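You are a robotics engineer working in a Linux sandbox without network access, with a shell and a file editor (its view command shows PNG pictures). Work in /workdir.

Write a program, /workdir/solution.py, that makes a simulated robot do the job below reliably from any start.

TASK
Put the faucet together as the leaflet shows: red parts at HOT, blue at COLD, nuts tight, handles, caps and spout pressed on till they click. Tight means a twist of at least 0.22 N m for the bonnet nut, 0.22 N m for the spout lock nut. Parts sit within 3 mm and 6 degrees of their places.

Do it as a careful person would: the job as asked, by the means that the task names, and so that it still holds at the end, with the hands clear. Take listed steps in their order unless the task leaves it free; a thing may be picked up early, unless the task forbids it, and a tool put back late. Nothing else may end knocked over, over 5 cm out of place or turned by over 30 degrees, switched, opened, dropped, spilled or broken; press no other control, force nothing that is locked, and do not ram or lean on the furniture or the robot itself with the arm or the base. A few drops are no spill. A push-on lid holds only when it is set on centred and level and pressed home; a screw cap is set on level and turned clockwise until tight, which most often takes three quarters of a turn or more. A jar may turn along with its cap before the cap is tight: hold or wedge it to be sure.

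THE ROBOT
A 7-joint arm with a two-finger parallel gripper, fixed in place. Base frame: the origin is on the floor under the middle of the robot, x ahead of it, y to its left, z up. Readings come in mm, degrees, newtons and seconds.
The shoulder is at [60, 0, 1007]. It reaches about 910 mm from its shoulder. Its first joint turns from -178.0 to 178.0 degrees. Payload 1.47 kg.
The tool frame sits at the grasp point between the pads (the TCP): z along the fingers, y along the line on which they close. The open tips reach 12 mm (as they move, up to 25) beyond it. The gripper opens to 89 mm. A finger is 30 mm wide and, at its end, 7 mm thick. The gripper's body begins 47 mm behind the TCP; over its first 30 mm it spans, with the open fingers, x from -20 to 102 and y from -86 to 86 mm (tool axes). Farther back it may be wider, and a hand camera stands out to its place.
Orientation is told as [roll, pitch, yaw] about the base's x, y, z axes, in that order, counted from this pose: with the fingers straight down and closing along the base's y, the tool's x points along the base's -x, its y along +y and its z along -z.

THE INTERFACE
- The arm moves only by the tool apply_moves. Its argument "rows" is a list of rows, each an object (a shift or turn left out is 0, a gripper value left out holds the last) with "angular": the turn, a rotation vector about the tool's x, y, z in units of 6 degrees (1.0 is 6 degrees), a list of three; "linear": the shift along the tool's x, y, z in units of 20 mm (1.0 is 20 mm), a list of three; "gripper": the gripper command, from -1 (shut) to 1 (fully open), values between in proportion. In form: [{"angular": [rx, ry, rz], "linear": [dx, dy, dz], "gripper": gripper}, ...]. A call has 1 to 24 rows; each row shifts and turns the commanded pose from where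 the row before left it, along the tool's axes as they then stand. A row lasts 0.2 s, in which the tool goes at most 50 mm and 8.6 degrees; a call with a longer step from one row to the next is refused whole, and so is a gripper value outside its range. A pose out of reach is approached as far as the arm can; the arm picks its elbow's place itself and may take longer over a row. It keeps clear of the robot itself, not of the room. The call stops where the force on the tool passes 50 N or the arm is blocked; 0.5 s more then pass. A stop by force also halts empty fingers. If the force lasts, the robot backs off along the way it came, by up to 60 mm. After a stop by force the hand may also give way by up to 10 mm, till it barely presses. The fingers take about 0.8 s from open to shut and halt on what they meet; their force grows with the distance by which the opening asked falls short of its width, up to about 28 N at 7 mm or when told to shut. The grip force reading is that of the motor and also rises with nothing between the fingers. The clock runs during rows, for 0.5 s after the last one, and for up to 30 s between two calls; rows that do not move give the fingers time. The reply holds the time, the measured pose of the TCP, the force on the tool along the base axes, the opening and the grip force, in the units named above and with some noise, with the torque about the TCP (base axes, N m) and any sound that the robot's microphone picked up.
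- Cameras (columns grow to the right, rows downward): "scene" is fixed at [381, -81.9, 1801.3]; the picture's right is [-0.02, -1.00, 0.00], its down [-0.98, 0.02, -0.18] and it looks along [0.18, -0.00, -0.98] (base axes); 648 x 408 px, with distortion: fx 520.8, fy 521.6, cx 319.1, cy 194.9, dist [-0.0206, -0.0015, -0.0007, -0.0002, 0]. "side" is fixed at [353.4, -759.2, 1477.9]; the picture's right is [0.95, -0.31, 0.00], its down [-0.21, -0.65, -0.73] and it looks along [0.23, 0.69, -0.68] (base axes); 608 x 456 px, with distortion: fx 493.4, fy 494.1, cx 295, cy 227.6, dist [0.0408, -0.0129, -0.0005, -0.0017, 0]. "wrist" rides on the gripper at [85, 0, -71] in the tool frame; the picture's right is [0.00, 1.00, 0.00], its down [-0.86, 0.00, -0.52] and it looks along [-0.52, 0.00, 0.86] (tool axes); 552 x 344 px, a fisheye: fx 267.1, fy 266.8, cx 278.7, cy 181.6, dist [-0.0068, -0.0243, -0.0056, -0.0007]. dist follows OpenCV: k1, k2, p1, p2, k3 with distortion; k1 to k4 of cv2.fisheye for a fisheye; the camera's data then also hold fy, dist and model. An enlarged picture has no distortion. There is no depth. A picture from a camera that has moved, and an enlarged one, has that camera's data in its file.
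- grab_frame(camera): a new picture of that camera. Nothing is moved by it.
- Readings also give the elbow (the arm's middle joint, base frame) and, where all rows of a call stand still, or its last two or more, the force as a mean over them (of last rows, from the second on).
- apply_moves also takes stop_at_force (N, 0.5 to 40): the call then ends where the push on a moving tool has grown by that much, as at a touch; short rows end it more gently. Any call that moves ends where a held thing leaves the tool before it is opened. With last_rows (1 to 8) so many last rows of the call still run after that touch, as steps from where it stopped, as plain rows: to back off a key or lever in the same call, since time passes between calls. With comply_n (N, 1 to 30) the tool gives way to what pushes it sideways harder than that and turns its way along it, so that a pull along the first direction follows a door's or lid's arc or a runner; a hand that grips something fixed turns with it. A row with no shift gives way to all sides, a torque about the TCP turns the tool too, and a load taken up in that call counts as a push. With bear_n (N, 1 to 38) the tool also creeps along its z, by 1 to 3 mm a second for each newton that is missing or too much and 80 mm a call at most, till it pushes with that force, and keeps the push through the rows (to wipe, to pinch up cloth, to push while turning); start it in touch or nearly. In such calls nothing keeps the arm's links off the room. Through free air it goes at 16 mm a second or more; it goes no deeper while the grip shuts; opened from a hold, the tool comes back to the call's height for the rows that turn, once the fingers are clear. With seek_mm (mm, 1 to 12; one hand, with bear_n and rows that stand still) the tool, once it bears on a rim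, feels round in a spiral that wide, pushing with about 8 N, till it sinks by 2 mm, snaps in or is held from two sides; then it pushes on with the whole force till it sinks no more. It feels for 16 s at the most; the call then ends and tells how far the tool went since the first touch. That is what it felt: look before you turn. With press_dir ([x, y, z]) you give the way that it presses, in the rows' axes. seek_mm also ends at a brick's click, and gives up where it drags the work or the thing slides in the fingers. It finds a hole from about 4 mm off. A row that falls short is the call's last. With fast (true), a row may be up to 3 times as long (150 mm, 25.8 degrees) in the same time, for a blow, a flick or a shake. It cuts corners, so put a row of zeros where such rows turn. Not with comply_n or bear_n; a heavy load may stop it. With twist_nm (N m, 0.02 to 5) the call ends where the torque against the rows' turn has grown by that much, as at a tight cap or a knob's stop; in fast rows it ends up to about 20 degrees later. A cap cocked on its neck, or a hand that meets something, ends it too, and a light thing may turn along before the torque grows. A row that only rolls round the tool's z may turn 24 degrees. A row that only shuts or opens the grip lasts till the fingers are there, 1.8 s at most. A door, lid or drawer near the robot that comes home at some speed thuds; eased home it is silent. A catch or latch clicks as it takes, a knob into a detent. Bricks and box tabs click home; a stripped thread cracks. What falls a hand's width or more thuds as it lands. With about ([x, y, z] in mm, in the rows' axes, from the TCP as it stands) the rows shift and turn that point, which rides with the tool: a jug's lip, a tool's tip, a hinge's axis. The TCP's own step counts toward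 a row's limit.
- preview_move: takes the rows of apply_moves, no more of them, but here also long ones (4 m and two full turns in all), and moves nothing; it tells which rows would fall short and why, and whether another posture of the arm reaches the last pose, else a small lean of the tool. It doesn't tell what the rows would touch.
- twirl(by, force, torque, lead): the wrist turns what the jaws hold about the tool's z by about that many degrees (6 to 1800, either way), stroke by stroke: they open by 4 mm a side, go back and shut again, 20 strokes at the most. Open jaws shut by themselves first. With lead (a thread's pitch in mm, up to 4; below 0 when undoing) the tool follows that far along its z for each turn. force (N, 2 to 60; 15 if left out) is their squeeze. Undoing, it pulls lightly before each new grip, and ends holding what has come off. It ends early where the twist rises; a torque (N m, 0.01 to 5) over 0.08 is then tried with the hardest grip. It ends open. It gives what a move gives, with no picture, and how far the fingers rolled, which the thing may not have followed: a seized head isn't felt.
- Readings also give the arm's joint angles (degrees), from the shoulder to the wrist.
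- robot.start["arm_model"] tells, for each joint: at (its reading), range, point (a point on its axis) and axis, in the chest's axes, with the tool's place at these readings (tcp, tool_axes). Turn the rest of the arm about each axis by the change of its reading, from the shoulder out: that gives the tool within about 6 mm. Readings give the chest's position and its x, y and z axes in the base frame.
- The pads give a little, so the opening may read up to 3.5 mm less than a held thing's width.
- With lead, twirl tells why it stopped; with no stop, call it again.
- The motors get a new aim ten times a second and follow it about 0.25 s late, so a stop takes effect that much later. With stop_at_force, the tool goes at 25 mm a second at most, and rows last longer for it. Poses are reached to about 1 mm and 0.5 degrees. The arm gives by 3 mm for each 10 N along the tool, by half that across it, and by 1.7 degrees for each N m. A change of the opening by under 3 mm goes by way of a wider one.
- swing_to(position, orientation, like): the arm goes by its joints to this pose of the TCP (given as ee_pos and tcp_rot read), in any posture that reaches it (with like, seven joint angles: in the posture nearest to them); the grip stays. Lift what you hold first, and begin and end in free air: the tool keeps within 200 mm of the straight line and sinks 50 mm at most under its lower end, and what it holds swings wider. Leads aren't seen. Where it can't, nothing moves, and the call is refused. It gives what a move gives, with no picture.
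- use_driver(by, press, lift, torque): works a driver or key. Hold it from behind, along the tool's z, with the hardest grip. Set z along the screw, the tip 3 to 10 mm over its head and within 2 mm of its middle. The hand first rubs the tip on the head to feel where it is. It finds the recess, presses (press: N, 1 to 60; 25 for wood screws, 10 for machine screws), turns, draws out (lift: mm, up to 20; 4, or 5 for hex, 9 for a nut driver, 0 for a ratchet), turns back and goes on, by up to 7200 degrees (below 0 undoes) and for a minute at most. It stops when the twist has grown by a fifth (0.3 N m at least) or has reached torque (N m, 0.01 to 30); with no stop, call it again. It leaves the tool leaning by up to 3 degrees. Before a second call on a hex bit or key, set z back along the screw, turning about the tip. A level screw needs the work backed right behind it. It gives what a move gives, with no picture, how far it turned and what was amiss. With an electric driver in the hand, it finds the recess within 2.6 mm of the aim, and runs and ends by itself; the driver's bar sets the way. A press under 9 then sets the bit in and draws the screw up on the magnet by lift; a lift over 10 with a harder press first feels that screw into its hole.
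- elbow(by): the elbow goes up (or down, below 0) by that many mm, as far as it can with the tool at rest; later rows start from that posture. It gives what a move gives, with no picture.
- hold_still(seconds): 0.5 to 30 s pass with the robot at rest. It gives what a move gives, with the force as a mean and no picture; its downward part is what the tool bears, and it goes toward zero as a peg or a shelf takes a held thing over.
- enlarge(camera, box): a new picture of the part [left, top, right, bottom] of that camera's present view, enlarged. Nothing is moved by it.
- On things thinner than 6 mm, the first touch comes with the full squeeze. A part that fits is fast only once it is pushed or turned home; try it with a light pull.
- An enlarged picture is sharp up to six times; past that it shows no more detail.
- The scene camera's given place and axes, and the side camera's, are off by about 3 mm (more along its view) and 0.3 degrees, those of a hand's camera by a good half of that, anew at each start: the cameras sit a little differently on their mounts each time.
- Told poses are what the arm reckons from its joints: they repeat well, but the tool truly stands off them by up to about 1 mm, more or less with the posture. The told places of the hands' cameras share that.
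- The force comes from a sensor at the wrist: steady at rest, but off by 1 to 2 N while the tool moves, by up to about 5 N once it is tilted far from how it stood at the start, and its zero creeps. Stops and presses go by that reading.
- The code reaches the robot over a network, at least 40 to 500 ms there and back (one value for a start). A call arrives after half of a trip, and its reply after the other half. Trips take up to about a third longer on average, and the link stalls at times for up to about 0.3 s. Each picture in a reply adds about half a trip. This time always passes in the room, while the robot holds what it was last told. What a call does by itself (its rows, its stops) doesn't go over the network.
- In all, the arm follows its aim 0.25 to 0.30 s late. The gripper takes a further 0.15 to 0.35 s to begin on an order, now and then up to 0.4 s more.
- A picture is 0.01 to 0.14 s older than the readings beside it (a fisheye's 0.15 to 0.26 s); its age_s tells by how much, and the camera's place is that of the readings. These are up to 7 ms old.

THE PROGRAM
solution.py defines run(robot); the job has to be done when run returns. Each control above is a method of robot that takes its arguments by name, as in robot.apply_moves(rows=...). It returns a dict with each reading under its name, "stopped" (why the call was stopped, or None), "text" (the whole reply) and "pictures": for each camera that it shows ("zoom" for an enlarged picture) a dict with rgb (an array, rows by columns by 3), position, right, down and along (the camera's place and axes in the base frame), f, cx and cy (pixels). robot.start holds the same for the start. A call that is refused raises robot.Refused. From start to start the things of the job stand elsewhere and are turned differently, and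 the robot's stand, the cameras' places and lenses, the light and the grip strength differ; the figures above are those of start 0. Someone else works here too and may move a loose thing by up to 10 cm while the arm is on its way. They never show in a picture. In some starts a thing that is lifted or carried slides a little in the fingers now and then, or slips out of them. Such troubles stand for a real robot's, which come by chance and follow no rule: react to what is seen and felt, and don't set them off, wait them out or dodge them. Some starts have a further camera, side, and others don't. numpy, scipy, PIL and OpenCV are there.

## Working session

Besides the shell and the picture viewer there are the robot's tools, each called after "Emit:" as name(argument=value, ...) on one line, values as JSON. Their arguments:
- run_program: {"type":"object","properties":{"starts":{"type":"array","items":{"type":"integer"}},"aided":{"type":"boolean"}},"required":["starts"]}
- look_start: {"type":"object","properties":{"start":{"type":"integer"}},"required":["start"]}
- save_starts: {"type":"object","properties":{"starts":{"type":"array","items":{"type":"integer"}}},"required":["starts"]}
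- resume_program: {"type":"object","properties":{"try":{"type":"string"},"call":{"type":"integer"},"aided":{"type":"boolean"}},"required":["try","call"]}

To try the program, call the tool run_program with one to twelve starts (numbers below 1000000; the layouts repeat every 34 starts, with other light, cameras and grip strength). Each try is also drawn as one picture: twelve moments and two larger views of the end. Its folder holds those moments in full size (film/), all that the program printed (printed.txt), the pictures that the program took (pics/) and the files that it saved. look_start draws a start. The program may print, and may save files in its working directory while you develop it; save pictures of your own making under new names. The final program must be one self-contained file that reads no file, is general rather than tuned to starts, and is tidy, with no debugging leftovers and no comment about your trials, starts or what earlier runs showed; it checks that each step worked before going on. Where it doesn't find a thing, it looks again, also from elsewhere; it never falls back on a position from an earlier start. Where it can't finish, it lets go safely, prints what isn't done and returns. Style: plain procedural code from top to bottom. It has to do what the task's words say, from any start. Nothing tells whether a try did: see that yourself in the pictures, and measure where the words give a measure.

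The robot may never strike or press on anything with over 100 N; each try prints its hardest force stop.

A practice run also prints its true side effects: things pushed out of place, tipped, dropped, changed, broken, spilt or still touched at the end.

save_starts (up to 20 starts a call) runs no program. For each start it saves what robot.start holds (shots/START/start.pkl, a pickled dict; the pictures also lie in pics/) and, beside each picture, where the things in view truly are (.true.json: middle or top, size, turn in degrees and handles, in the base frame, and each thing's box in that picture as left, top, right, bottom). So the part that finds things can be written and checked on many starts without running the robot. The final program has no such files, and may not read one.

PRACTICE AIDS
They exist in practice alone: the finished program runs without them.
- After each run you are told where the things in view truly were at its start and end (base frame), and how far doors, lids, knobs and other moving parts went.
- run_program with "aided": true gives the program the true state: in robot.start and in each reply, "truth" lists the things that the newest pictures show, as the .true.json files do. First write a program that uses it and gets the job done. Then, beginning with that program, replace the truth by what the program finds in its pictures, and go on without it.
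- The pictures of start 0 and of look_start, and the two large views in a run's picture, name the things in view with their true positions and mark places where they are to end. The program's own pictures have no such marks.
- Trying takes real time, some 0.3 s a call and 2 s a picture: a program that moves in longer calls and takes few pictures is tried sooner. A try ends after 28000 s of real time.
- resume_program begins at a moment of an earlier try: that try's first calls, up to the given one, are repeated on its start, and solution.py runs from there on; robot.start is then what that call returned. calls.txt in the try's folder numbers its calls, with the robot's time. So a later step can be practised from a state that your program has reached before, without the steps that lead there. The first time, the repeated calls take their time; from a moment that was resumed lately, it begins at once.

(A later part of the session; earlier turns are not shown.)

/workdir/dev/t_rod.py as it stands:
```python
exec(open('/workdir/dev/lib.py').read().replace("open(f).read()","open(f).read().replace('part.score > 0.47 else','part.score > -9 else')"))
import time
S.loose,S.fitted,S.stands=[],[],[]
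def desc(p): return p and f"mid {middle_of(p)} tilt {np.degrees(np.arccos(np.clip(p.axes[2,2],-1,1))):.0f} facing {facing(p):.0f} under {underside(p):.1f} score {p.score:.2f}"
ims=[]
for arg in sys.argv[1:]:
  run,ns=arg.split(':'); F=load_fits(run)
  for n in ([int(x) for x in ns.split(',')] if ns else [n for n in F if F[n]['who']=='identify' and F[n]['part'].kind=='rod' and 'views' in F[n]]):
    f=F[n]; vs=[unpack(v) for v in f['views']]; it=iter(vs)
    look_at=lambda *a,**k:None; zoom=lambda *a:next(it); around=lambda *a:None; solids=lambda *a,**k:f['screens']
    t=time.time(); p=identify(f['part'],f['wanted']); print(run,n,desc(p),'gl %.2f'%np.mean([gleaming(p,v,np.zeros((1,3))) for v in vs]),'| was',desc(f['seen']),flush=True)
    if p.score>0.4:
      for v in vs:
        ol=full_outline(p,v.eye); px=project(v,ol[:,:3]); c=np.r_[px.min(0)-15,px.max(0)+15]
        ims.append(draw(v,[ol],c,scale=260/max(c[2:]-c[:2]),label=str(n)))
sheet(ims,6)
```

```bash
cd /workdir; ls runs | tail -30; timeout 550 python3 dev/t_rod.py 065_start118:5,6,7,9 057_start103:97,117,119 2>&1 | cut -c1-200
```

```text
054_start13
055_start46
056_start46
057_start102
057_start103
057_start104
057_start105
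057_start106
057_start107
057_start108
057_start109
057_start110
057_start111
058_start103
059_start107
060_start107
061_start112
061_start113
061_start114
061_start115
061_start116
061_start117
061_start118
061_start119
061_start120
061_start121
062_start117
063_start117
064_start117
065_start118
065_start118 5 mid [-66.63  74.91 747.06] tilt 86 facing -93 under 740.0 score 0.66 gl 0.24 | was mid [-64.84  72.75 745.68] tilt 87 facing 81 under 740.0 score 0.53
065_start118 6 mid [-66.67  75.01 747.27] tilt 86 facing -93 under 740.0 score 0.68 gl 0.24 | was None
065_start118 7 mid [-66.46  75.04 746.98] tilt 86 facing -93 under 740.0 score 0.65 gl 0.21 | was mid [-58.81  74.16 746.63] tilt 89 facing -102 under 740.0 score 0.49
065_start118 9 mid [-152.26  129.42  746.92] tilt 86 facing -81 under 740.0 score 0.73 gl 0.21 | was mid [-152.41  127.95  746.71] tilt 87 facing -80 under 740.0 score 0.56
057_start103 97 mid [-71.49 265.24 746.02] tilt 87 facing 84 under 740.0 score 0.87 gl 0.24 | was mid [-73.27 265.2  745.95] tilt 87 facing 83 under 740.0 score 0.63
057_start103 117 mid [ 82.97 213.9  751.77] tilt 88 facing 91 under 746.1 score 0.53 gl 0.10 | was None
057_start103 119 mid [ 70.15   9.37 747.08] tilt 90 facing -90 under 740.0 score 0.70 gl 0.20 | was None
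```

```bash
cd /workdir; cat src/a_base.py src/b_space.py
```

```text
"""Puts the widespread faucet together as its leaflet shows.

Lengths are in mm and angles in degrees. Once the deck is found, places are told in its
frame: the origin is on the floor under the middle post, x points to the leaflet, y to the
HOT side and z up. A pose of the hand is [x, y, z, heading, lean]: the TCP, the direction
in which the hand's camera stands out, and how far the fingers point that way.
"""
from collections import Counter
from itertools import product
from types import SimpleNamespace

import cv2
import numpy as np
from scipy.ndimage import maximum_filter1d, uniform_filter1d
from scipy.optimize import least_squares
from scipy.sparse import csr_matrix
from scipy.sparse.csgraph import dijkstra
from scipy.spatial import cKDTree
from scipy.spatial.transform import Rotation

TABLE = 740.0
DECK = 798.0
HOT, MIDDLE, COLD, ROD_HOLE = (0.0, 101.6), (0.0, 0.0), (0.0, -101.6), (38.0, 0.0)
FINGERS_DOWN = np.diag([-1.0, 1.0, -1.0])
UP = np.array([0.0, 0.0, 1.0])
WIDE_OPEN = 88.8

# What is known at the moment: the robot's readings, the deck's place and the parts.
S = SimpleNamespace()


class Trouble(Exception):
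    """A step did not work."""


# ---------------------------------------------------------------- frames and robot calls

def about(axis, angle):
    return Rotation.from_euler(axis, angle, degrees=True).as_matrix()


def unit(vector):
    return vector / (np.linalg.norm(vector, axis=-1, keepdims=True) + 1e-12)


def wrap(angle, period=360):
    return (angle + period / 2) % period - period / 2


def bearing(vector):
    return np.degrees(np.arctan2(vector[1], vector[0]))


def hand_axes(heading, lean):
    return about("z", heading + 180) @ FINGERS_DOWN @ about("y", lean)


def outward(place):
    """The direction from the shoulder to a place."""
    return bearing(place[:2] - S.shoulder[:2])


def make_pose(tcp, heading, lean):
    return np.r_[tcp, outward(tcp) + wrap(heading - outward(tcp)), lean]


def shifted(pose, shift):
    return pose + np.r_[shift, 0, 0]


def listen(reply):
    """Keeps track of whether the last thing heard was a part clicking home or popping loose."""
    home, loose = max(reply["text"].rfind("snap"), reply["text"].rfind("click")), reply["text"].rfind("pop")
    if home != loose:
        S.clicked = home > loose
    return reply


def note(reply):
    S.reply = listen(reply)
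    S.opening = reply["opening"]
    S.shoulder = S.frame.T @ (np.add(reply["chest position"], [60, 0, 0]) - S.origin)
    S.tcp = S.frame.T @ (reply["ee_pos"] - S.origin)
    S.axes = S.frame.T @ about("xyz", reply["tcp_rot"]) @ FINGERS_DOWN
    S.force = S.frame.T @ reply["ft_force"]
    S.pose = make_pose(S.tcp, bearing(S.axes[:, 1]) + 90, np.degrees(np.arcsin(S.axes[2, 0])))
    return reply


def move_frame(place, turn):
    """Puts the frame's origin at a place of the present frame and turns it."""
    S.origin = S.origin + S.frame @ [place[0], place[1], 0]
    S.frame = S.frame @ about("z", turn)
    note(S.reply)


def send(rows, **options):
    """Runs rows; True if they all ran."""
    for first in range(0, len(rows), 24):
        reply = note(S.robot.apply_moves(rows=rows[first:first + 24], **options))
        if reply["stopped"] or "out of reach" in reply["text"]:
            return False
    return True


def grip_value(opening):
    return float(np.clip(2 * opening / WIDE_OPEN - 1, -1, 1))


def set_grip(opening):
    send([{"gripper": grip_value(opening)}])


def nudge(shift, **options):
    """Shifts the hand by a few mm, however it is turned."""
    return send([{"linear": (S.axes.T @ shift / 20).tolist()}, {}, {}], **options)


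def steps_between(start, end, pace):
    count = max(np.linalg.norm(end[:3] - start[:3]) / pace, np.linalg.norm(end[3:] - start[3:]) / 6.5)
    return np.linspace(start, end, int(count) + 2)[1:]


def rows_through(poses, widest_turn):
    rows, tcp, axes = [], S.tcp, S.axes
    for pose in poses:
        turn = Rotation.from_matrix(axes.T @ hand_axes(*pose[3:])).as_rotvec(degrees=True)
        turn *= min(1, widest_turn / (np.linalg.norm(turn) + 1e-9))
        rows.append({"linear": (axes.T @ (pose[:3] - tcp) / 20).tolist(), "angular": (turn / 6).tolist()})
        tcp, axes = pose[:3], axes @ Rotation.from_rotvec(turn, degrees=True).as_matrix()
    return rows


def follow(poses, pace=35.0, rest=1, opening=None, **options):
    """Moves the hand through these poses, `pace` mm a row; True if nothing stopped it."""
    steps = np.vstack([steps_between(a, b, pace) for a, b in zip([S.pose, *poses], poses)])
    rows = rows_through(steps, 8.5) + [{} for _ in range(rest)]
    if opening is not None:
        rows[0]["gripper"] = grip_value(opening)
    return send(rows, **options)


def can_follow(poses):
    """Whether the arm gets through these poses from the posture that it is in."""
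    some = [poses[k] for k in np.unique(np.linspace(0, len(poses) - 1, 24).round().astype(int))]
    return "fall short" not in listen(S.robot.preview_move(rows=rows_through(some, 180)))["text"]


def swing(pose):
    """Goes to a pose in free air by the joints, with the elbow upright; False if there is no way."""
    tcp = S.origin + S.frame @ pose[:3]
    turn = Rotation.from_matrix(S.frame @ hand_axes(*pose[3:]) @ FINGERS_DOWN).as_euler("xyz", degrees=True)
    posture = [bearing(tcp - [60, 0, 0]), 0, 0, 100, 0, 70, outward(pose) - pose[3]]
    try:
        note(S.robot.swing_to(position=tcp.tolist(), orientation=turn.tolist(), like=[float(a) for a in posture]))
    except S.robot.Refused:
        return False
    return True


# ---------------------------------------------------------------- room to move

def block(x0, x1, y0, y1, top, bottom=TABLE):
    return [(x0 + x1) / 2, (y0 + y1) / 2, (x1 - x0) / 2, (y1 - y0) / 2, 0, bottom, top, 0]


def column(place, radius, top, bottom=TABLE):
    return [place[0], place[1], 0, 0, radius, bottom, top, 0]


def solids_of(part):
    """A part as balls, or as columns and balls if it is upright."""
    drums, balls = ([], balls_of(part)) if part.axes[2, 2] < 0.98 else (KINDS[part.kind].drums, limbs_of(part))
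    return [column(part.foot, radius, part.foot[2] + top, part.foot[2] + bottom) for radius, bottom, top in drums] + \
        [[x, y, 0, 0, 0, z, z, radius] for x, y, z, radius in balls]


def solids(without=(), over=0.0):
    """All that stands on the table and is higher than `over`."""
    found = [block(-45, 56, -160, 160, 750.5), block(-38, 54, -142, 142, 786), block(-42, 54, -142, 142, DECK, 784),
             column(HOT, 14, 822), column(COLD, 14, 822), column(MIDDLE, 14, 822), column(MIDDLE, 8.5, 858)]
    found += S.stands
    for part in S.loose + S.fitted:
        if not any(part is other for other in without):
            found += solids_of(part)
    found = np.array(found, np.float32)
    return found[found[:, 6] + found[:, 7] > over]


def sideways(x, y, things):
    """How far each place is from each solid's core, seen from above."""
    dx = np.abs(x[:, None] - things[:, 0]) - things[:, 2]
    dy = np.abs(y[:, None] - things[:, 1]) - things[:, 3]
    return np.hypot(np.maximum(dx, 0), np.maximum(dy, 0)) + np.minimum(np.maximum(dx, dy), 0) - things[:, 4]


def distances(points, things):
    """How far each point is from the nearest of the solids and the leaflet."""
    x, y, z = np.asarray(points, np.float32).T
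    nearest = np.maximum(np.maximum((87 - x) * 0.866 + (z - TABLE) * 0.5, np.abs(y) - 217), z - 1010)
    things = things[things[:, 6] > z.min() - 60]
    if len(things):
        side, above = sideways(x, y, things), np.maximum(z[:, None] - things[:, 6], things[:, 5] - z[:, None])
        apart = np.where((side > 0) & (above > 0), np.hypot(side, above), np.maximum(side, above)) - things[:, 7]
        nearest = np.minimum(nearest, apart.min(axis=1))
    return nearest


def tip_reach(opening):
    """How far the finger tips stand beyond the TCP."""
    return np.sqrt(55 ** 2 - (opening / 2 - 8) ** 2) - 29.5


def lattice(low, high, counts, radius):
    points = np.array(list(product(*[np.linspace(*span) for span in zip(low, high, counts)])))
    return np.c_[points, np.full(len(points), radius)]


def hand_balls(opening, trim=0.0):
    """The hand as balls [x, y, z, radius] in the tool's frame; they are generous unless trimmed."""
    tip, inner = tip_reach(opening), opening / 2
    elbow = np.interp(opening, [0, 31, 58, 89], [51, 66, 76, 86]) - 6
    elbow_z = np.interp(opening, [0, 31, 58, 89], [-39, -46, -56, -68])
    finger = np.vstack([
        lattice([-16, inner, tip - 7], [16, inner + 7, tip], [7, 2, 2], 0),
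        lattice([-16, inner, tip - 38], [16, inner + 13, tip - 7], [5, 2, 5], 0),
        np.linspace([0, inner + 10, tip - 46, 11], [0, elbow, elbow_z, 10], 6),
        np.linspace([0, elbow, elbow_z, 10], [0, 40, -100, 14], 5)])
    body = np.vstack([
        lattice([-14, -44, -54], [22, 44, -54], [4, 8, 1], 10),
        lattice([-14, -39, -105], [18, 39, -70], [2, 5, 3], 16),
        lattice([-49, -10, -114], [-40, 10, -88], [2, 3, 3], 11),
        np.linspace([0, 0, -130, 44], [0, 0, -280, 56], 6),
        np.linspace([35, 0, -125, 15], [85, 0, -92, 15], 5),
        [[92, 0, -80, 23]]])
    balls = np.vstack([finger, finger * [1, -1, 1, 1], body])
    return np.c_[balls[:, :3], np.maximum(balls[:, 3] - trim, 0)]


def room(pose, balls, things):
    """The least gap between the hand at a pose and the things about it."""
    points = pose[:3] + balls[:, :3] @ hand_axes(*pose[3:]).T
    return (distances(points, things) - balls[:, 3]).min()


def reachable(pose, leeway=0):
    """Whether the arm gets to a pose without stretching fully or winding up its wrist."""
    along = hand_axes(*pose[3:])[:, 2]
    wrist = pose[:3] - 247 * along - S.shoulder
    ahead = wrist @ along
    span = np.hypot(ahead, np.linalg.norm(wrist - ahead * along) - 76)
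    return span < 636 + leeway and np.hypot(*wrist[:2]) > 170 and abs(pose[3] - outward(pose)) < 160


def clear_height(pose, balls, things, gap):
    """How high the TCP must be for the hand to pass over all that is under it."""
    x, y, z = np.float32(balls[:, :3] @ hand_axes(*pose[3:]).T + [pose[0], pose[1], 0]).T
    radius = np.float32(balls[:, 3] + gap)
    over = (radius[:, None] + things[:, 7]) ** 2 - np.maximum(sideways(x, y, things), 0) ** 2
    heights = np.where(over > 0, things[:, 6] + np.sqrt(np.abs(over)), TABLE + radius[:, None]).max(axis=1)
    over = radius ** 2 - np.maximum(np.abs(y) - 217, 0) ** 2
    leaflet = np.minimum(TABLE + (x - 87) * 1.732 + np.sqrt(np.abs(over)), 1010) + np.sqrt(np.abs(over))
    return (np.maximum(heights, leaflet * (over > 0)) - z).max()


def cheapest_track(start, goal, least_height):
    """The poses on the way between two that stays lowest, and away from the table's edges."""
    low, high = np.minimum(start, goal)[:2] - [130, 90], np.maximum(start, goal)[:2] + [50, 90]
    cells = np.vstack([start[:2], goal[:2], list(product(np.arange(low[0], high[0], 14), np.arange(low[1], high[1], 14)))])
    come, left = (np.linalg.norm(cells - pose[:2], axis=1)[:, None] for pose in (start, goal))
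    poses = start + (goal - start) * come / (come + left + 1e-9)
    poses[:, :2] = cells
    poses[:, 2] = [least_height(pose) for pose in poses]
    near_edge, behind_deck = (cells[:, 0] < -205) | (np.abs(cells[:, 1]) > 285), cells[:, 0] > 40
    costs = 1 + ((poses[:, 2] - poses[:, 2].min()) / 14) ** 1.5 + 3 * near_edge + 30 * behind_deck
    costs += [1e4 * (not reachable(pose)) + 100 * (not reachable(shifted(pose, [6, 0, 30]))) for pose in poses]
    a, b = cKDTree(cells).query_pairs(21, output_type="ndarray").T
    links = csr_matrix(((np.linalg.norm(cells[a] - cells[b], axis=1) + 0.1) * (costs[a] + costs[b]), (a, b)), (len(cells),) * 2)
    towards, track = dijkstra(links, directed=False, indices=1, return_predecessors=True)[1], [0]
    while track[-1] != 1:
        track.append(towards[track[-1]])
    return [start, *uniform_filter1d(poses[track], 3, axis=0)[1:-1], goal]


def drawn_in(pose):
    return shifted(pose, about("z", outward(pose)) @ [-70, 0, 0])


def plan_route(start, goal, opening):
    """Poses that lead to a goal over all that is in the way, or None; a held part is carried low, with room to sag."""
    openings = np.linspace(S.opening, opening, int(abs(opening - S.opening) / 30) + 2)
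    balls, things = np.vstack([hand_balls(width) for width in openings[bool(S.held):]]), solids()
    if S.held:
        balls = np.vstack([balls, balls_of(S.held)])
    else:
        things = np.vstack([things, np.float32(block(-900, 900, -900, 900, TABLE + 58))])
    for gap, manner in product((10, 5), ("lowest", "drawn in") if S.held else ("straight", "drawn in", "lowest")):
        raised = things + np.float32([0, 0, 0, 0, 0, 0, 12 * (S.held is not None and gap == 10), 0])

        def least_height(pose):
            return max(clear_height(pose, balls, raised, gap), 0 if S.held else pose[2])

        track = [start, drawn_in(start), drawn_in(goal), goal] if manner == "drawn in" else [start, goal]
        if manner == "lowest":
            track = cheapest_track(start, goal, least_height)
        poses = np.vstack([start] + [steps_between(a, b, 22 if S.held else 36) for a, b in zip(track, track[1:])])
        between = [least_height((a + b) / 2) for a, b in zip(poses, poses[1:])]
        poses[:, 2] = maximum_filter1d([least_height(pose) for pose in poses], 3)
        poses[:, 2] = np.max([poses[:, 2], between + [0], [0] + between], axis=0)
        poses[0, 2], poses[-1, 2] = max(poses[0, 2], start[2]), max(poses[-1, 2], goal[2])
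        plumb = np.vstack([steps_between(start, poses[0], 10), steps_between(goal, poses[-1], 10)])
        if all(reachable(pose, 5) for pose in poses[len(poses) // 8:]) and \
                all(room(pose, balls, solids()) > min(room(start, balls, solids()) - 2, 0) for pose in plumb):
            route = [start, *poses, goal]
            return [b for a, b in zip(route, route[1:]) if np.abs(b - a).max() > 0.5] or [goal]
    return None


def travel(goal, opening=None):
    """Takes the hand to a pose; if it is stopped, the way that it came is its way out."""
    start, route = S.pose, plan_route(S.pose, goal, S.opening if opening is None else opening)
    if route is None:
        raise Trouble("no free way for the hand")
    if not follow(route, 22 if S.held else 37, 2, opening):
        passed = np.argmin([np.linalg.norm(pose - S.pose) for pose in route])
        S.way_out = [start, *route[:passed]][::-1][:4]
        raise Trouble("the arm was stopped on its way")


def home():
    """A pose high over the front of the table."""
    return make_pose(np.array([-180, 0, 1070.0]), outward(np.zeros(3)), 0)


def can_travel(goal, opening, *then):
    """Whether there is a way to a goal, and on through further poses, that the arm can follow."""
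    route = plan_route(S.pose, goal, opening)
    return route is not None and can_follow([*route, *then])


def upright():
    _, _, upper_arm, _, forearm, wrist, _ = S.reply["joint angles"]
    return abs(upper_arm) < 60 and abs(forearm) < 100 and wrist > 10


def right_posture():
    """Brings the arm back into its upright posture if its elbow has wandered or its wrist has flipped."""
    if upright():
        return
    for _ in range(2):
        for x, (turn, lean) in product((-180, -100), ((0, 0), (0, 55), (S.pose[3] - outward(S.pose), S.pose[4]), (60, 30), (-60, 30))):
            place = np.array([x, np.clip(S.pose[1], -120, 120), 1060])
            pose = make_pose(place, outward(place) + turn, lean)
            if can_travel(pose, S.opening):
                travel(pose)
                if swing(home()) or (swing(pose) and swing(home())):
                    return
        note(S.robot.elbow(by=300))
    raise Trouble("the arm could not be brought upright")
```

```bash
cd /workdir; cat src/c_see.py src/d_parts.py
```

```text
# ---------------------------------------------------------------- cameras

def view_of(picture, on_hand):
    """A picture with its camera in the deck's frame."""
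    eye = S.frame.T @ (picture["position"] - S.origin)
    axes = np.array([picture["right"], picture["down"], picture["along"]]) @ S.frame
    rgb = cv2.GaussianBlur(picture["rgb"].astype(np.float32), (0, 0), 0.8) * np.float32(S.balance if on_hand else 1)
    view = SimpleNamespace(
        rgb=rgb, eye=eye, axes=axes, hand=S.axes,
        focus=np.array([picture["f"], picture.get("fy", picture["f"])]), centre=np.array([picture["cx"], picture["cy"]]),
        model=picture.get("model"), dist=picture.get("dist"))
    return remounted(view, S.mount) if on_hand else view


def remounted(view, error):
    """A view of the hand's camera, shifted and turned by an error told in the tool's frame."""
    turn = Rotation.from_rotvec(view.hand @ error[3:6], degrees=True).as_matrix()
    return SimpleNamespace(**{**vars(view), "eye": view.eye + view.hand @ error[:3], "axes": view.axes @ turn.T})


def project(view, points):
    local = (points - view.eye) @ view.axes.T
    flat = local[..., :2] / np.maximum(local[..., 2:], 1e-3)
    radius = np.linalg.norm(flat, axis=-1, keepdims=True) + 1e-9
    if view.model == "fisheye":
        angle = np.arctan(radius)
        flat = flat / radius * angle * np.polyval([*view.dist[::-1], 1], angle ** 2)
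    elif view.model:
        flat = flat * np.polyval([view.dist[1], view.dist[0], 1], np.minimum(radius, 1.2) ** 2)
    return flat * view.focus + view.centre


def sample(image, pixels):
    """The image's values at these pixels, zero outside of it."""
    pixels = np.clip(pixels, -9, 9999).astype(np.float32)
    grid = pixels.reshape(-1, pixels.shape[-2], 2)
    return cv2.remap(image, grid, None, cv2.INTER_LINEAR).reshape(*pixels.shape[:-1], -1)


def in_picture(view, pixels):
    return ((pixels > 2) & (pixels < np.array(view.rgb.shape[1::-1]) - 3)).all(axis=-1)


def grab(camera):
    return view_of(listen(S.robot.grab_frame(camera=camera))["pictures"][camera], camera == "wrist")


def zoom(points):
    """An enlarged picture of the hand's camera that shows these points."""
    pixels = project(S.lens, (np.asarray(points) - S.tcp) @ S.axes)
    low, high = pixels.min(axis=0), pixels.max(axis=0)
    size = np.array(S.lens.rgb.shape[1::-1])
    middle, half = np.clip((low + high) / 2, 30, size - 30), np.maximum((high - low) / 2 + 4, 30)
    box = np.r_[np.maximum(middle - half, 0), np.minimum(middle + half, size)]
    reply = listen(S.robot.enlarge(camera="wrist", box=[int(side) for side in box]))
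    return view_of(reply["pictures"]["zoom"], True)


def around(place, radius):
    """Points on the outline of a ball, as the hand's camera sees it."""
    return place + radius * np.vstack([S.axes @ S.lens.axes[:2].T @ [a, b] for a, b in ((1, 0), (-1, 0), (0, 1), (0, -1))])


def rays_to(eye, points):
    """Points on the first stretch of the way from each of these points to the camera."""
    return points[:, None] + np.linspace(5, 140, 46)[:, None] * unit(eye - points)[:, None]


def in_sight(eye, points, things, gap=1.5):
    """Which points are not hidden by these solids."""
    return distances(rays_to(eye, points).reshape(-1, 3), things).reshape(len(points), -1).min(axis=1) > gap


def past_fingers(eye, points):
    """Which points are not hidden by the fingers."""
    x, y, z = np.moveaxis((rays_to(eye, points) - S.tcp) @ S.axes, -1, 0)
    aside = np.abs(y) - S.opening / 2
    return ~((np.abs(x) < 17) & (aside > -0.7) & (aside < 18) & (z < tip_reach(S.opening) + 2)).any(axis=1)


def look_at(place, distance, turn=0.0, slant=0.0, screens=None):
    """Brings the hand's camera to look at a place past any screens, `slant` off the vertical from the side `turn` if it can."""
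    right_posture()
    things, balls = solids(), hand_balls(WIDE_OPEN)
    wanted = about("z", outward(place) + turn) @ about("y", slant) @ -UP
    options = []
    for side, lean in product(range(-120, 121, 20), range(-12, 63, 6)):
        axes = hand_axes(outward(place) + side, lean)
        sight = axes @ about("y", -18) @ UP
        pose = make_pose(place - distance * sight - axes @ S.lens.eye, outward(place) + side, lean)
        hidden = screens is not None and not in_sight(place - distance * sight, place[None], screens)[0]
        options.append((np.linalg.norm(sight - wanted) + abs(side - turn) / 600 + 2 * hidden, pose))
    for _, pose in sorted(options, key=lambda option: option[0]):
        if reachable(pose) and room(pose, balls, things) > 20 and can_travel(pose, WIDE_OPEN):
            travel(pose, WIDE_OPEN)
            return
    raise Trouble("no place to look from")


# ---------------------------------------------------------------- fitting outlines to edges

def circle(centre, radius, start=0, end=360, count=36):
    """Points of a level circle, each with its tangent."""
    angles = np.radians(start + (end - start) * (np.arange(count) + 0.5) / count)
    spokes = np.c_[np.cos(angles), np.sin(angles), 0 * angles]
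    return np.c_[centre + radius * spokes, np.cross(UP, spokes)]


def line(start, end, count=10):
    points = np.linspace(start, end, count + 2)[1:-1]
    return np.c_[points, np.tile(unit(np.subtract(end, start)), (count, 1))]


def placed(outline, origin, axes):
    return np.c_[outline[:, :3] @ axes.T + origin, outline[:, 3:] @ axes.T]


def find_edges(view, outline, reach):
    """The strongest edges within `reach` of an outline: pixels, and normals in mm a pixel (zero if none)."""
    pixels = project(view, outline[:, :3])
    along = unit(project(view, outline[:, :3] + 0.1 * outline[:, 3:]) - pixels)
    normals = along[:, ::-1] * [1, -1]
    scale = view.focus[0] / np.mean((outline[:, :3] - view.eye) @ view.axes[2])
    half = int(np.clip(2 * reach * scale, 4, 120))
    offsets = np.arange(-half, half + 1) / 2
    probes = pixels[:, None] + offsets[:, None] * normals[:, None]
    colours = np.sqrt(sample(view.rgb, probes) * 255 + 200)
    slope = np.linalg.norm(colours[:, 2:] - colours[:, :-2], axis=2)
    best = (slope * (1 - 0.5 * np.abs(offsets[1:-1]) / offsets[-1])).argmax(axis=1)
    inner = np.clip(best, 1, slope.shape[1] - 2)
    before, peak, after = (slope[np.arange(len(best)), inner + step] for step in (-1, 0, 1))
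    offset = offsets[inner + 1] + 0.25 * np.clip((before - after) / np.minimum(before - 2 * peak + after, -1e-6), -2, 2)
    good = in_picture(view, probes).all(axis=1) & (peak > 2.5) & (best == inner)
    return pixels + offset[:, None] * normals, normals / scale * good[:, None]


def fit(model, start, reaches, spread):
    """Fits a model, which gives (view, outline) pairs for its values, to the pictures' edges.

    `spread` tells how far each value may be expected to be from its start. Gives the values
    and the share of the outlines' points that lie on an edge.
    """
    start = values = np.array(start, float)
    for reach in reaches:
        edges = [find_edges(view, outline, reach) for view, outline in model(values)]

        def misses(values):
            return np.concatenate([((project(view, outline[:, :3]) - pixels) * normals).sum(axis=1)
                                   for (view, outline), (pixels, normals) in zip(model(values), edges)])

        def costs(values):
            soft = reach / 5
            miss = misses(values) / soft
            return np.r_[np.sign(miss) * np.sqrt(np.log1p(miss ** 2)), 2 * (values - start) / spread]

        values = least_squares(costs, values, max_nfev=8).x
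    pixel = np.concatenate([np.linalg.norm(normals, axis=1) for _, normals in edges])
    return values, np.mean((np.abs(misses(values)) < 0.3 + 0.9 * pixel) & (pixel > 0))


def edge_field(view, place, blur):
    """The way the edges run at each pixel, as a doubled angle that weighs 1 on clear edges."""
    scale = view.focus[0] / ((place - view.eye) @ view.axes[2])
    colours = cv2.GaussianBlur(np.sqrt(view.rgb * 255 + 200), (0, 0), max(0.5 * blur * scale, 0.3))
    dy, dx = (slope * scale * blur for slope in np.gradient(colours, axis=(0, 1)))
    strength = (dx * dx + dy * dy).sum(axis=2) + 30
    field = np.dstack([(dy * dy - dx * dx).sum(axis=2), -2 * (dx * dy).sum(axis=2)]) / strength[..., None]
    return cv2.GaussianBlur(field.astype(np.float32), (0, 0), max(0.5 * blur * scale, 0.3))


def match(view, field, outline, shifts):
    """How well an outline lies on the edges for each of these shifts of it."""
    pixels = project(view, outline[:, :3])
    x, y = unit(project(view, outline[:, :3] + 0.1 * outline[:, 3:]) - pixels).T
    found = sample(field, project(view, shifts.reshape(-1, 1, 3) + outline[:, :3]))
    return (found * np.c_[x * x - y * y, 2 * x * y]).sum(axis=2).mean(axis=1).reshape(shifts.shape[:-1])


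# ---------------------------------------------------------------- the deck

def shades(colours):
    """How red, blue and white colours are."""
    red, green, blue = np.moveaxis(colours, -1, 0)
    total = red + green + blue + 30
    return (red - 1.5 * green) / total, (blue - red) / total, colours.min(axis=-1) / (colours.max(axis=-1) + 40)


def level_grid(xs, ys, height):
    x, y = np.meshgrid(xs, ys, indexing="ij")
    return np.stack([x, y, np.full(x.shape, height)], axis=-1)


def deck_top():
    """Points on the plain white of the deck."""
    return level_grid(np.linspace(-22, 46, 5), [-134, -60, -45, 45, 60, 134], DECK).reshape(-1, 3)


def spot_deck(view, middle, span):
    """The deck's place and turn from a red and a blue label on a white top, or None."""
    grid = level_grid(middle[0] + np.arange(-span, span, 2.0), middle[1] + np.arange(-span, span, 2.0), DECK)
    red, blue, _ = shades(sample(view.rgb, project(view, grid)))
    labels = []
    for mask in (red > 0.1, blue > 0.04):
        count, blobs, stats, _ = cv2.connectedComponentsWithStats(mask.astype(np.uint8))
        labels.append([grid[blobs == k].mean(axis=0) for k in range(1, count) if 20 < stats[k, 4] < 400])
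    beside = level_grid(np.linspace(-30, 40, 5), [-175, -160, 160, 175], DECK).reshape(-1, 3)
    best, best_score = None, 0.12
    for hot, cold in product(*labels):
        misfit = abs(np.linalg.norm(hot - cold) - 203)
        if misfit < 14:
            turn = bearing(hot - cold) - 90
            origin = (hot + cold) / 2 + about("z", turn) @ [35, 0, -DECK]
            on, off = (shades(sample(view.rgb, project(view, origin + points @ about("z", turn).T)))[2]
                       for points in (deck_top(), beside))
            score = np.percentile(on, 20) - np.median(off) - misfit / 200
            if score > best_score:
                best, best_score = (origin, turn), score
    return best


def deck_outline():
    corners = [(-39.8, -15), (-30, -15), (-30, 15), (-39.8, 15)]
    lines = [line([-41.8, -80, DECK], [-41.8, 80, DECK], 24), line([54.2, -140, DECK], [54.2, 140, DECK], 30),
             circle([*ROD_HOLE, DECK], 3.65, count=12), circle([*MIDDLE, 858], 6.55, count=16)]
    for _, y in (HOT, COLD):
        lines += [line([a[0], y + a[1], DECK], [b[0], y + b[1], DECK], 6) for a, b in zip(corners, corners[1:] + corners)]
        lines += [line([-42, 141.9 * np.sign(y), DECK], [54, 141.9 * np.sign(y), DECK], 14), circle([0, y, 822], 10.4, count=20)]
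    return np.vstack(lines)


def search_deck():
    """Looks for the deck with the fixed cameras, and then with the hand's from several sides."""
    fixed = [camera for camera in ("scene", "side") if camera in S.robot.start["pictures"]]
    for direction in (None, 0, 50, -50, 100, -100):
        if direction is not None:
            swing(make_pose(S.shoulder + about("z", direction) @ [330, 0, 130], direction, 40))
        for camera in fixed + ["wrist"]:
            found = spot_deck(grab(camera), S.shoulder + [200, 0, 0], 800)
            if found:
                return found
    raise Trouble("the deck was not found")


def measure_deck():
    """Finds the deck, makes it the frame, and learns how the hand's camera sits."""
    move_frame(*search_deck())
    centre = np.array([0, 0, DECK])
    swing(make_pose(np.array([-150, 0, 1080.0]), outward(centre), 10))
    outline, views = deck_outline(), []
    for turn, slant, distance in ((0, 0, 330), (-80, 20, 270), (80, 20, 270)):
        look_at(centre + [-25, 0, 0], distance, turn, slant)
        if not views:
            found = spot_deck(grab("wrist"), centre, 220)
            if not found:
                raise Trouble("the deck was not found again from near by")
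            move_frame(*found)
        views.append(zoom(np.vstack([outline[:, :3] + shift for shift in ([9, 9, 0], [-9, -9, 0])])))

    def model(values):
        deck = placed(outline, np.r_[values[6:8], 0], about("z", values[8]))
        return [(remounted(view, values), deck) for view in views]

    field, shifts = edge_field(views[0], centre, 1.5), level_grid(*[np.arange(-14, 15, 1.5)] * 2, 0)
    scores = {turn: match(views[0], field, placed(outline, 0, about("z", turn)), shifts) for turn in np.arange(-7, 7.1, 0.7)}
    turn = max(scores, key=lambda turn: scores[turn].max())
    start = np.r_[np.zeros(6), shifts.reshape(-1, 3)[scores[turn].argmax(), :2], turn]
    values, share = fit(model, start, (5, 3, 2, 1), np.array([2, 2, 2, 0.3, 0.3, 0.3, 9, 9, 3]))
    if share < 0.5:
        raise Trouble("the deck could not be measured")
    white = np.median(sample(views[0].rgb, project(views[0], deck_top())), axis=0)
    S.mount, S.balance = values[:6], white.mean() / white
    move_frame(values[6:8], values[8])


def begin(robot):
    S.robot, S.origin, S.frame, S.mount, S.balance = robot, np.zeros(3), np.eye(3), np.zeros(6), np.ones(3)
    S.loose, S.fitted, S.stands, S.rack_holes, S.way_out, S.backdrop = [], [], [], np.zeros((0, 3)), [], []
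    S.held, S.next_lean, S.clicked, S.off_centre, S.homes = None, None, False, [0.0], {}
    note(robot.hold_still(seconds=0.5))
    S.lens = grab("wrist")
    S.lens.eye, S.lens.axes = (S.lens.eye - S.tcp) @ S.axes, S.lens.axes @ S.axes


# ---------------------------------------------------------------- the parts

def spout_curve(angles):
    """Points on the middle line of the spout's bend, from its foot; 0 is over the socket."""
    angles = np.radians(angles)
    return np.c_[45 * np.cos(angles) - 45, 0 * angles, 78.2 + 45 * np.sin(angles)]


def kind(drums, lines, rims, walls=(), limbs=(), period=None, *, grip, shade, rests, holds):
    """A kind of part; heights count from its foot.

    drums: (radius, bottom, top) of the cylinders that it is made of, and limbs: its tubes, as
    rows of balls. lines: (radius, height) of its bores and bands. rims: (radius, height, arc)
    of the circles that show best when it stands, the arc being 1 for the side near the camera,
    -1 for the far side and 0 for all round. walls: the cylinders whose sides show then.
    period: the turn after which it looks the same, if it is not round.
    grip: the width that the fingers close on, the lowest and highest that their tips may end,
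    and the middle of the grip over the tips. rests: the (tilt, roll) in which it can lie if it
    has fallen over. holds: the (width, height, distance from its axis) at which it is held then.
    """
    core = np.vstack([[0, 0, 0], [0, 0, drums[-1][2]], *[limb[:, :3] for limb in limbs]])
    radius = 28.5 if period == 90 else max(drums)[0]
    return SimpleNamespace(
        drums=drums, lines=lines, rims=rims, walls=walls, limbs=limbs, period=period, shade=shade, holds=holds,
        rests=[(0, 0), *rests], width=grip[0], low=grip[1], high=grip[2], rise=grip[3], radius=radius, length=core[:, 2].max(),
        middle=(core.min(axis=0) + core.max(axis=0)) / 2, size=np.hypot(np.hypot(*np.ptp(core, axis=0)[::2]) / 2, radius))


ARMS = [np.c_[np.outer([14, 16.5, 19, 21.5, 24], about("z", turn)[:, 0]) + 17.5 * UP, [3.3, 3.5, 4.0, 4.9, 5.4]]
        for turn in (0, 90, 180, 270)]
BEND = [np.c_[np.vstack([np.outer([66, 72], UP), spout_curve(np.linspace(0, 172, 31))]), [10.5] * 33]]
KINDS = {
    "ring": kind([(27, 0, 8)], [(14.85, 0), (14.85, 8)], [(14.85, 8, 0), (26.7, 7.8, -1), (26.75, 0.2, 1)],
                 grip=(54, 1, 4.6, 3), shade="dark", rests=[(90, 0)], holds=[(54, 4, 0)]),
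    "cartridge": kind([(9, 0, 32), (4, 32, 62)], [(9, 6), (9, 24)],
                      [(8.7, 31.8, 0), (2.8, 62, 0), (8.75, 24, 1), (8.75, 6, 1)], [(4, 36, 60)],
                      grip=(8, 36, 48, 11), shade="own", rests=[(90, 0)], holds=[(18, 22, 0), (18, 27, 0), (8, 50, 0)]),
    "bonnet nut": kind([(17.6, 0, 22)], [(15.2, 0), (5, 22)], [(5, 21.8, 0), (17.6, 20.6, 0)],
                       grip=(35, 5, 13, 7), shade="gold", rests=[(90, 0), (180, 0)], holds=[(35, 11, 0), (35, 15, 0)]),
    "lock nut": kind([(17.6, 0, 12)], [(14.55, 0), (14.55, 12)], [(14.55, 12, 0), (17.6, 12, -1)],
                     grip=(35, 2, 7.5, 4), shade="pale", rests=[(90, 0)], holds=[(35, 7, 0)]),
    "bell": kind([(26, 0, 4), (22.25, 4, 35)], [(20, 0), (5.3, 35)], [(5.3, 35, 0), (22, 34.3, 0)],
                 grip=(44.5, 14, 24, 9), shade="pale", rests=[(97, 0), (180, 0)], holds=[(44.5, 23, 0), (44.5, 28, 0), (52, 2, 0)]),
    "collar": kind([(26, 0, 4), (22.25, 4, 22)], [(20, 0), (9.3, 22)], [(9.3, 22, 0), (22, 21.4, 0)],
                   grip=(44.5, 8, 14, 6), shade="pale", rests=[(102, 0), (180, 0)], holds=[(44.5, 18, 0), (52, 2, 0)]),
    "handle": kind([(11, 0, 26)], [(4.5, 0), (5.15, 26)], [(5.15, 26, 0), (10.5, 26, 0)], [], ARMS, 90,
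                   grip=(43.2, 5, 8.5, 11), shade="pale", rests=[(55, 45), (180, 45)], holds=[(44, 17.5, 16.5), (44, 17.5, -16.5)]),
    "cap": kind([(4.5, 0, 6), (8.8, 6, 14)], [], [(8.65, 12.85, -1), (8.75, 6, 1)],
                grip=(17.6, 6.8, 9.3, 3), shade="own", rests=[(46, 0), (90, 0), (180, 0)], holds=[(17.6, 10, 0), (17.6, 7.5, 0)]),
    "rod": kind([(3, 0, 110), (7.5, 110, 122)], [], [(7.1, 121.6, -1), (2.9, 1.2, 1), (7.35, 110.2, 1)],
                [(3, 3, 50), (3, 56, 100)], grip=(15, 103, 114, 8), shade="pale", rests=[(87.6, 0)], holds=[(15, 116, 0)]),
    "spout": kind([(14, 0, 61)], [(9, 0)], [(14, 0.2, 1), (14, 59.5, 1), (11, 64, 1)], [(14, 2, 58)], BEND, 360,
                  grip=(21, 0, 0, 0), shade="pale", rests=[(92, 90), (92, -90)], holds=[(21, 73, 0), (21, 77, 0)]),
}

# The rests, each with its height, of a part that has come down on another one.
PROPPED = [((24, 0), 0), ((0, 0), 11)]

# The (tilt, roll) in which the long parts may lean against something.
LEANING = {"rod": list(product((30, 45, 60, 75, 105, 120, 135, 150), [0])),
           "spout": list(product((65, 85, 105, 125, 145), (-70, -45, -15, 15, 45, 70)))}

# Further holds on the long parts, which only do to move them into the open.
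SPARE_HOLDS = {"rod": [(6, 45, 0), (6, 80, 0)], "spout": [(28, 44, 0), (28, 24, 0)]}

# The rims and walls of what the parts are put on; heights count from the deck.
MATES = {
    "valve": ([(10.4, 24, 0), (13.6, 23.8, -1)], []),
    "post": ([(6.55, 60, 0)], [(8.5, 36, 56)]),
    "stem": ([(2.8, 62, 0)], [(4, 46, 60)]),
    "hub": ([(5.15, 74, 0), (10.5, 74, 0)], []),
    "hole": ([(3.65, 0, 0)], []),
}

# (shade, radius, height) of circles on each kind of part; "own" is red or blue.
LOOKS = {
    "ring": [("dark", 24, 8), ("dark", 18, 8), ("lit", 3, 0)],
    "cartridge": [("own", 6.6, 32), ("metal", 1.2, 62)],
    "bonnet nut": [("gold", 11, 22), ("dark", 2.2, 22)],
    "lock nut": [("pale", 16.2, 12), ("not pale", 4, 0)],
    "bell": [("pale", 9, 35), ("pale", 16, 35), ("dark", 2.2, 35)],
    "collar": [("pale", 12.5, 22), ("not pale", 6, 22)],
    "handle": [("pale", 7.8, 26)],
    "cap": [("own", 6, 14), ("own", 1.5, 14)],
}


def make_part(name, foot, turn=0.0, colour=None):
    """An upright part. It is sure till it is missed at its place; ground is the level that it rests on."""
    return SimpleNamespace(kind=name, colour=colour, foot=np.array(foot, float), axes=about("z", turn),
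                           ground=foot[2], sure=True, fallen=False, score=0.6)


def moved(part, origin, axes):
    """The part as it is told in a frame in which its present frame has this origin and these axes."""
    return SimpleNamespace(**{**vars(part), "foot": origin + axes @ part.foot, "axes": axes @ part.axes})


def middle_of(part):
    return part.foot + part.axes @ KINDS[part.kind].middle


def limbs_of(part):
    balls = np.vstack([np.zeros((0, 4)), *[limb[::2] for limb in KINDS[part.kind].limbs]])
    return np.c_[part.foot + balls[:, :3] @ part.axes.T, balls[:, 3]]


def balls_of(part):
    """A part as balls [x, y, z, radius]."""
    points = np.vstack([circle([0, 0, height], radius - 3, count=int(radius / 3) ** 2 // 6 + 4)[:, :3]
                        for radius, bottom, top in KINDS[part.kind].drums
                        for height in np.linspace(bottom + 3, top - 3, int((top - bottom) / 14) + 2)])
    return np.vstack([np.c_[part.foot + points @ part.axes.T, [3] * len(points)], limbs_of(part)])


def top_of(part):
    """The point over a part's middle that is as high as the part."""
    return np.r_[middle_of(part)[:2], (balls_of(part) @ [0, 0, 1, 1]).max()]


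def underside(part):
    """The height of a part's lowest point."""
    x, y, z = part.axes[:, 2]
    rims = [part.foot[2] + height * z - radius * np.hypot(x, y) for radius, *ends in KINDS[part.kind].drums for height in ends]
    return min([*rims, *(limbs_of(part) @ [0, 0, 1, -1])])


def resting(name, colour, place, tilt, roll, turn):
    """A part that rests with its middle over a place on the ground, its top tilted the way of `turn`."""
    part = moved(make_part(name, np.zeros(3), roll, colour), 0, about("z", turn) @ about("y", tilt))
    part.foot, part.ground, part.fallen = place - [*middle_of(part)[:2], underside(part)], place[2], tilt > 0
    return part


def tube(points, radius, eye):
    """The two sides of a tube along these points as seen from `eye`, but for where it is seen end on."""
    across = np.cross(unit(np.gradient(points, axis=0)), unit(points - eye))
    sides = [points + sign * unit(across) * np.reshape(radius, (-1, 1)) for sign in (1, -1)]
    shown = np.linalg.norm(across, axis=1) > np.minimum(radius / 25, 0.35)
    return np.vstack([np.c_[side, unit(np.gradient(side, axis=0))][shown] for side in sides])


def socket_outline(spout, eye):
    """The front of the spout's socket as the camera sees it from over the bend."""
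    eye = (eye - spout.foot) @ spout.axes
    turn = np.degrees(np.arccos(14 / max(eye[0], 14)))
    lines = [circle([0, 0, 54], 14, sign * turn, sign * 100, int((100 - turn) / 5)) for sign in (1, -1)]
    if turn > 10:
        lines.append(circle([0, 0, 0.3], 14, -turn, turn, int(turn / 3)))
        lines += [line(side, side + 54 * UP, int(turn / 8)) for side in circle([0, 0, 0], 14, -2 * turn, 2 * turn, 2)[:, :3]]
    if eye[0] > 10:
        lines.append(circle([0, 0, 66], 11, -50, 50, 12))
    return placed(np.vstack(lines), spout.foot, spout.axes)


def full_outline(part, eye):
    """All the edges that a part shows to a camera at `eye`, whichever way it is turned."""
    spec, eye = KINDS[part.kind], (eye - part.foot) @ part.axes
    circles = spec.lines + [(radius, height) for radius, *ends in spec.drums for height in ends
                            if not any(height in other[1:] and other[0] > radius for other in spec.drums)]
    lines = [circle([0, 0, height], radius - 0.15, count=int(1.6 * radius) + 8) for radius, height in circles]
    lines += [tube(np.linspace([0, 0, bottom + 1], [0, 0, top - 1], int((top - bottom) / 4) + 2), radius, eye)
              for radius, bottom, top in spec.drums]
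    outline = np.vstack(lines + [tube(limb[:, :3], limb[:, 3], eye) for limb in spec.limbs])
    x, y, z = np.moveaxis(outline[:, None, :3] + np.geomspace(1, 50, 14)[:, None] * unit(eye - outline[:, None, :3]), -1, 0)
    hidden = [(np.hypot(x, y) < radius - 0.5) & (z > bottom + 0.3) & (z < top - 0.3) for radius, bottom, top in spec.drums]
    return placed(outline[~np.any(hidden, axis=(0, 2))], part.foot, part.axes)


def outline_of(part, eye=None):
    """The best edges that a part shows to a camera at `eye`; without one, the rims that show from any side."""
    if part.fallen:
        return full_outline(part, eye)
    rims, walls = MATES.get(part.kind) or (KINDS[part.kind].rims, KINDS[part.kind].walls)
    if eye is None:
        lines = [circle([0, 0, height], radius, count=24) for radius, height, arc in rims if arc <= 0]
        return placed(np.vstack(lines), part.foot, part.axes)
    eye, lines = (eye - part.foot) @ part.axes, []
    for radius, height, arc in rims:
        middle, half = bearing(eye) + 180 * (arc < 0), 80 if arc else 180
        lines.append(circle([0, 0, height], radius, middle - half, middle + half, 20 if arc else 36))
    lines += [tube(np.linspace([0, 0, low], [0, 0, top], 8), radius, eye) for radius, low, top in walls]
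    if part.kind in KINDS:
        lines += [tube(limb[:, :3], limb[:, 3], eye) for limb in KINDS[part.kind].limbs]
    return placed(np.vstack(lines), part.foot, part.axes)
```

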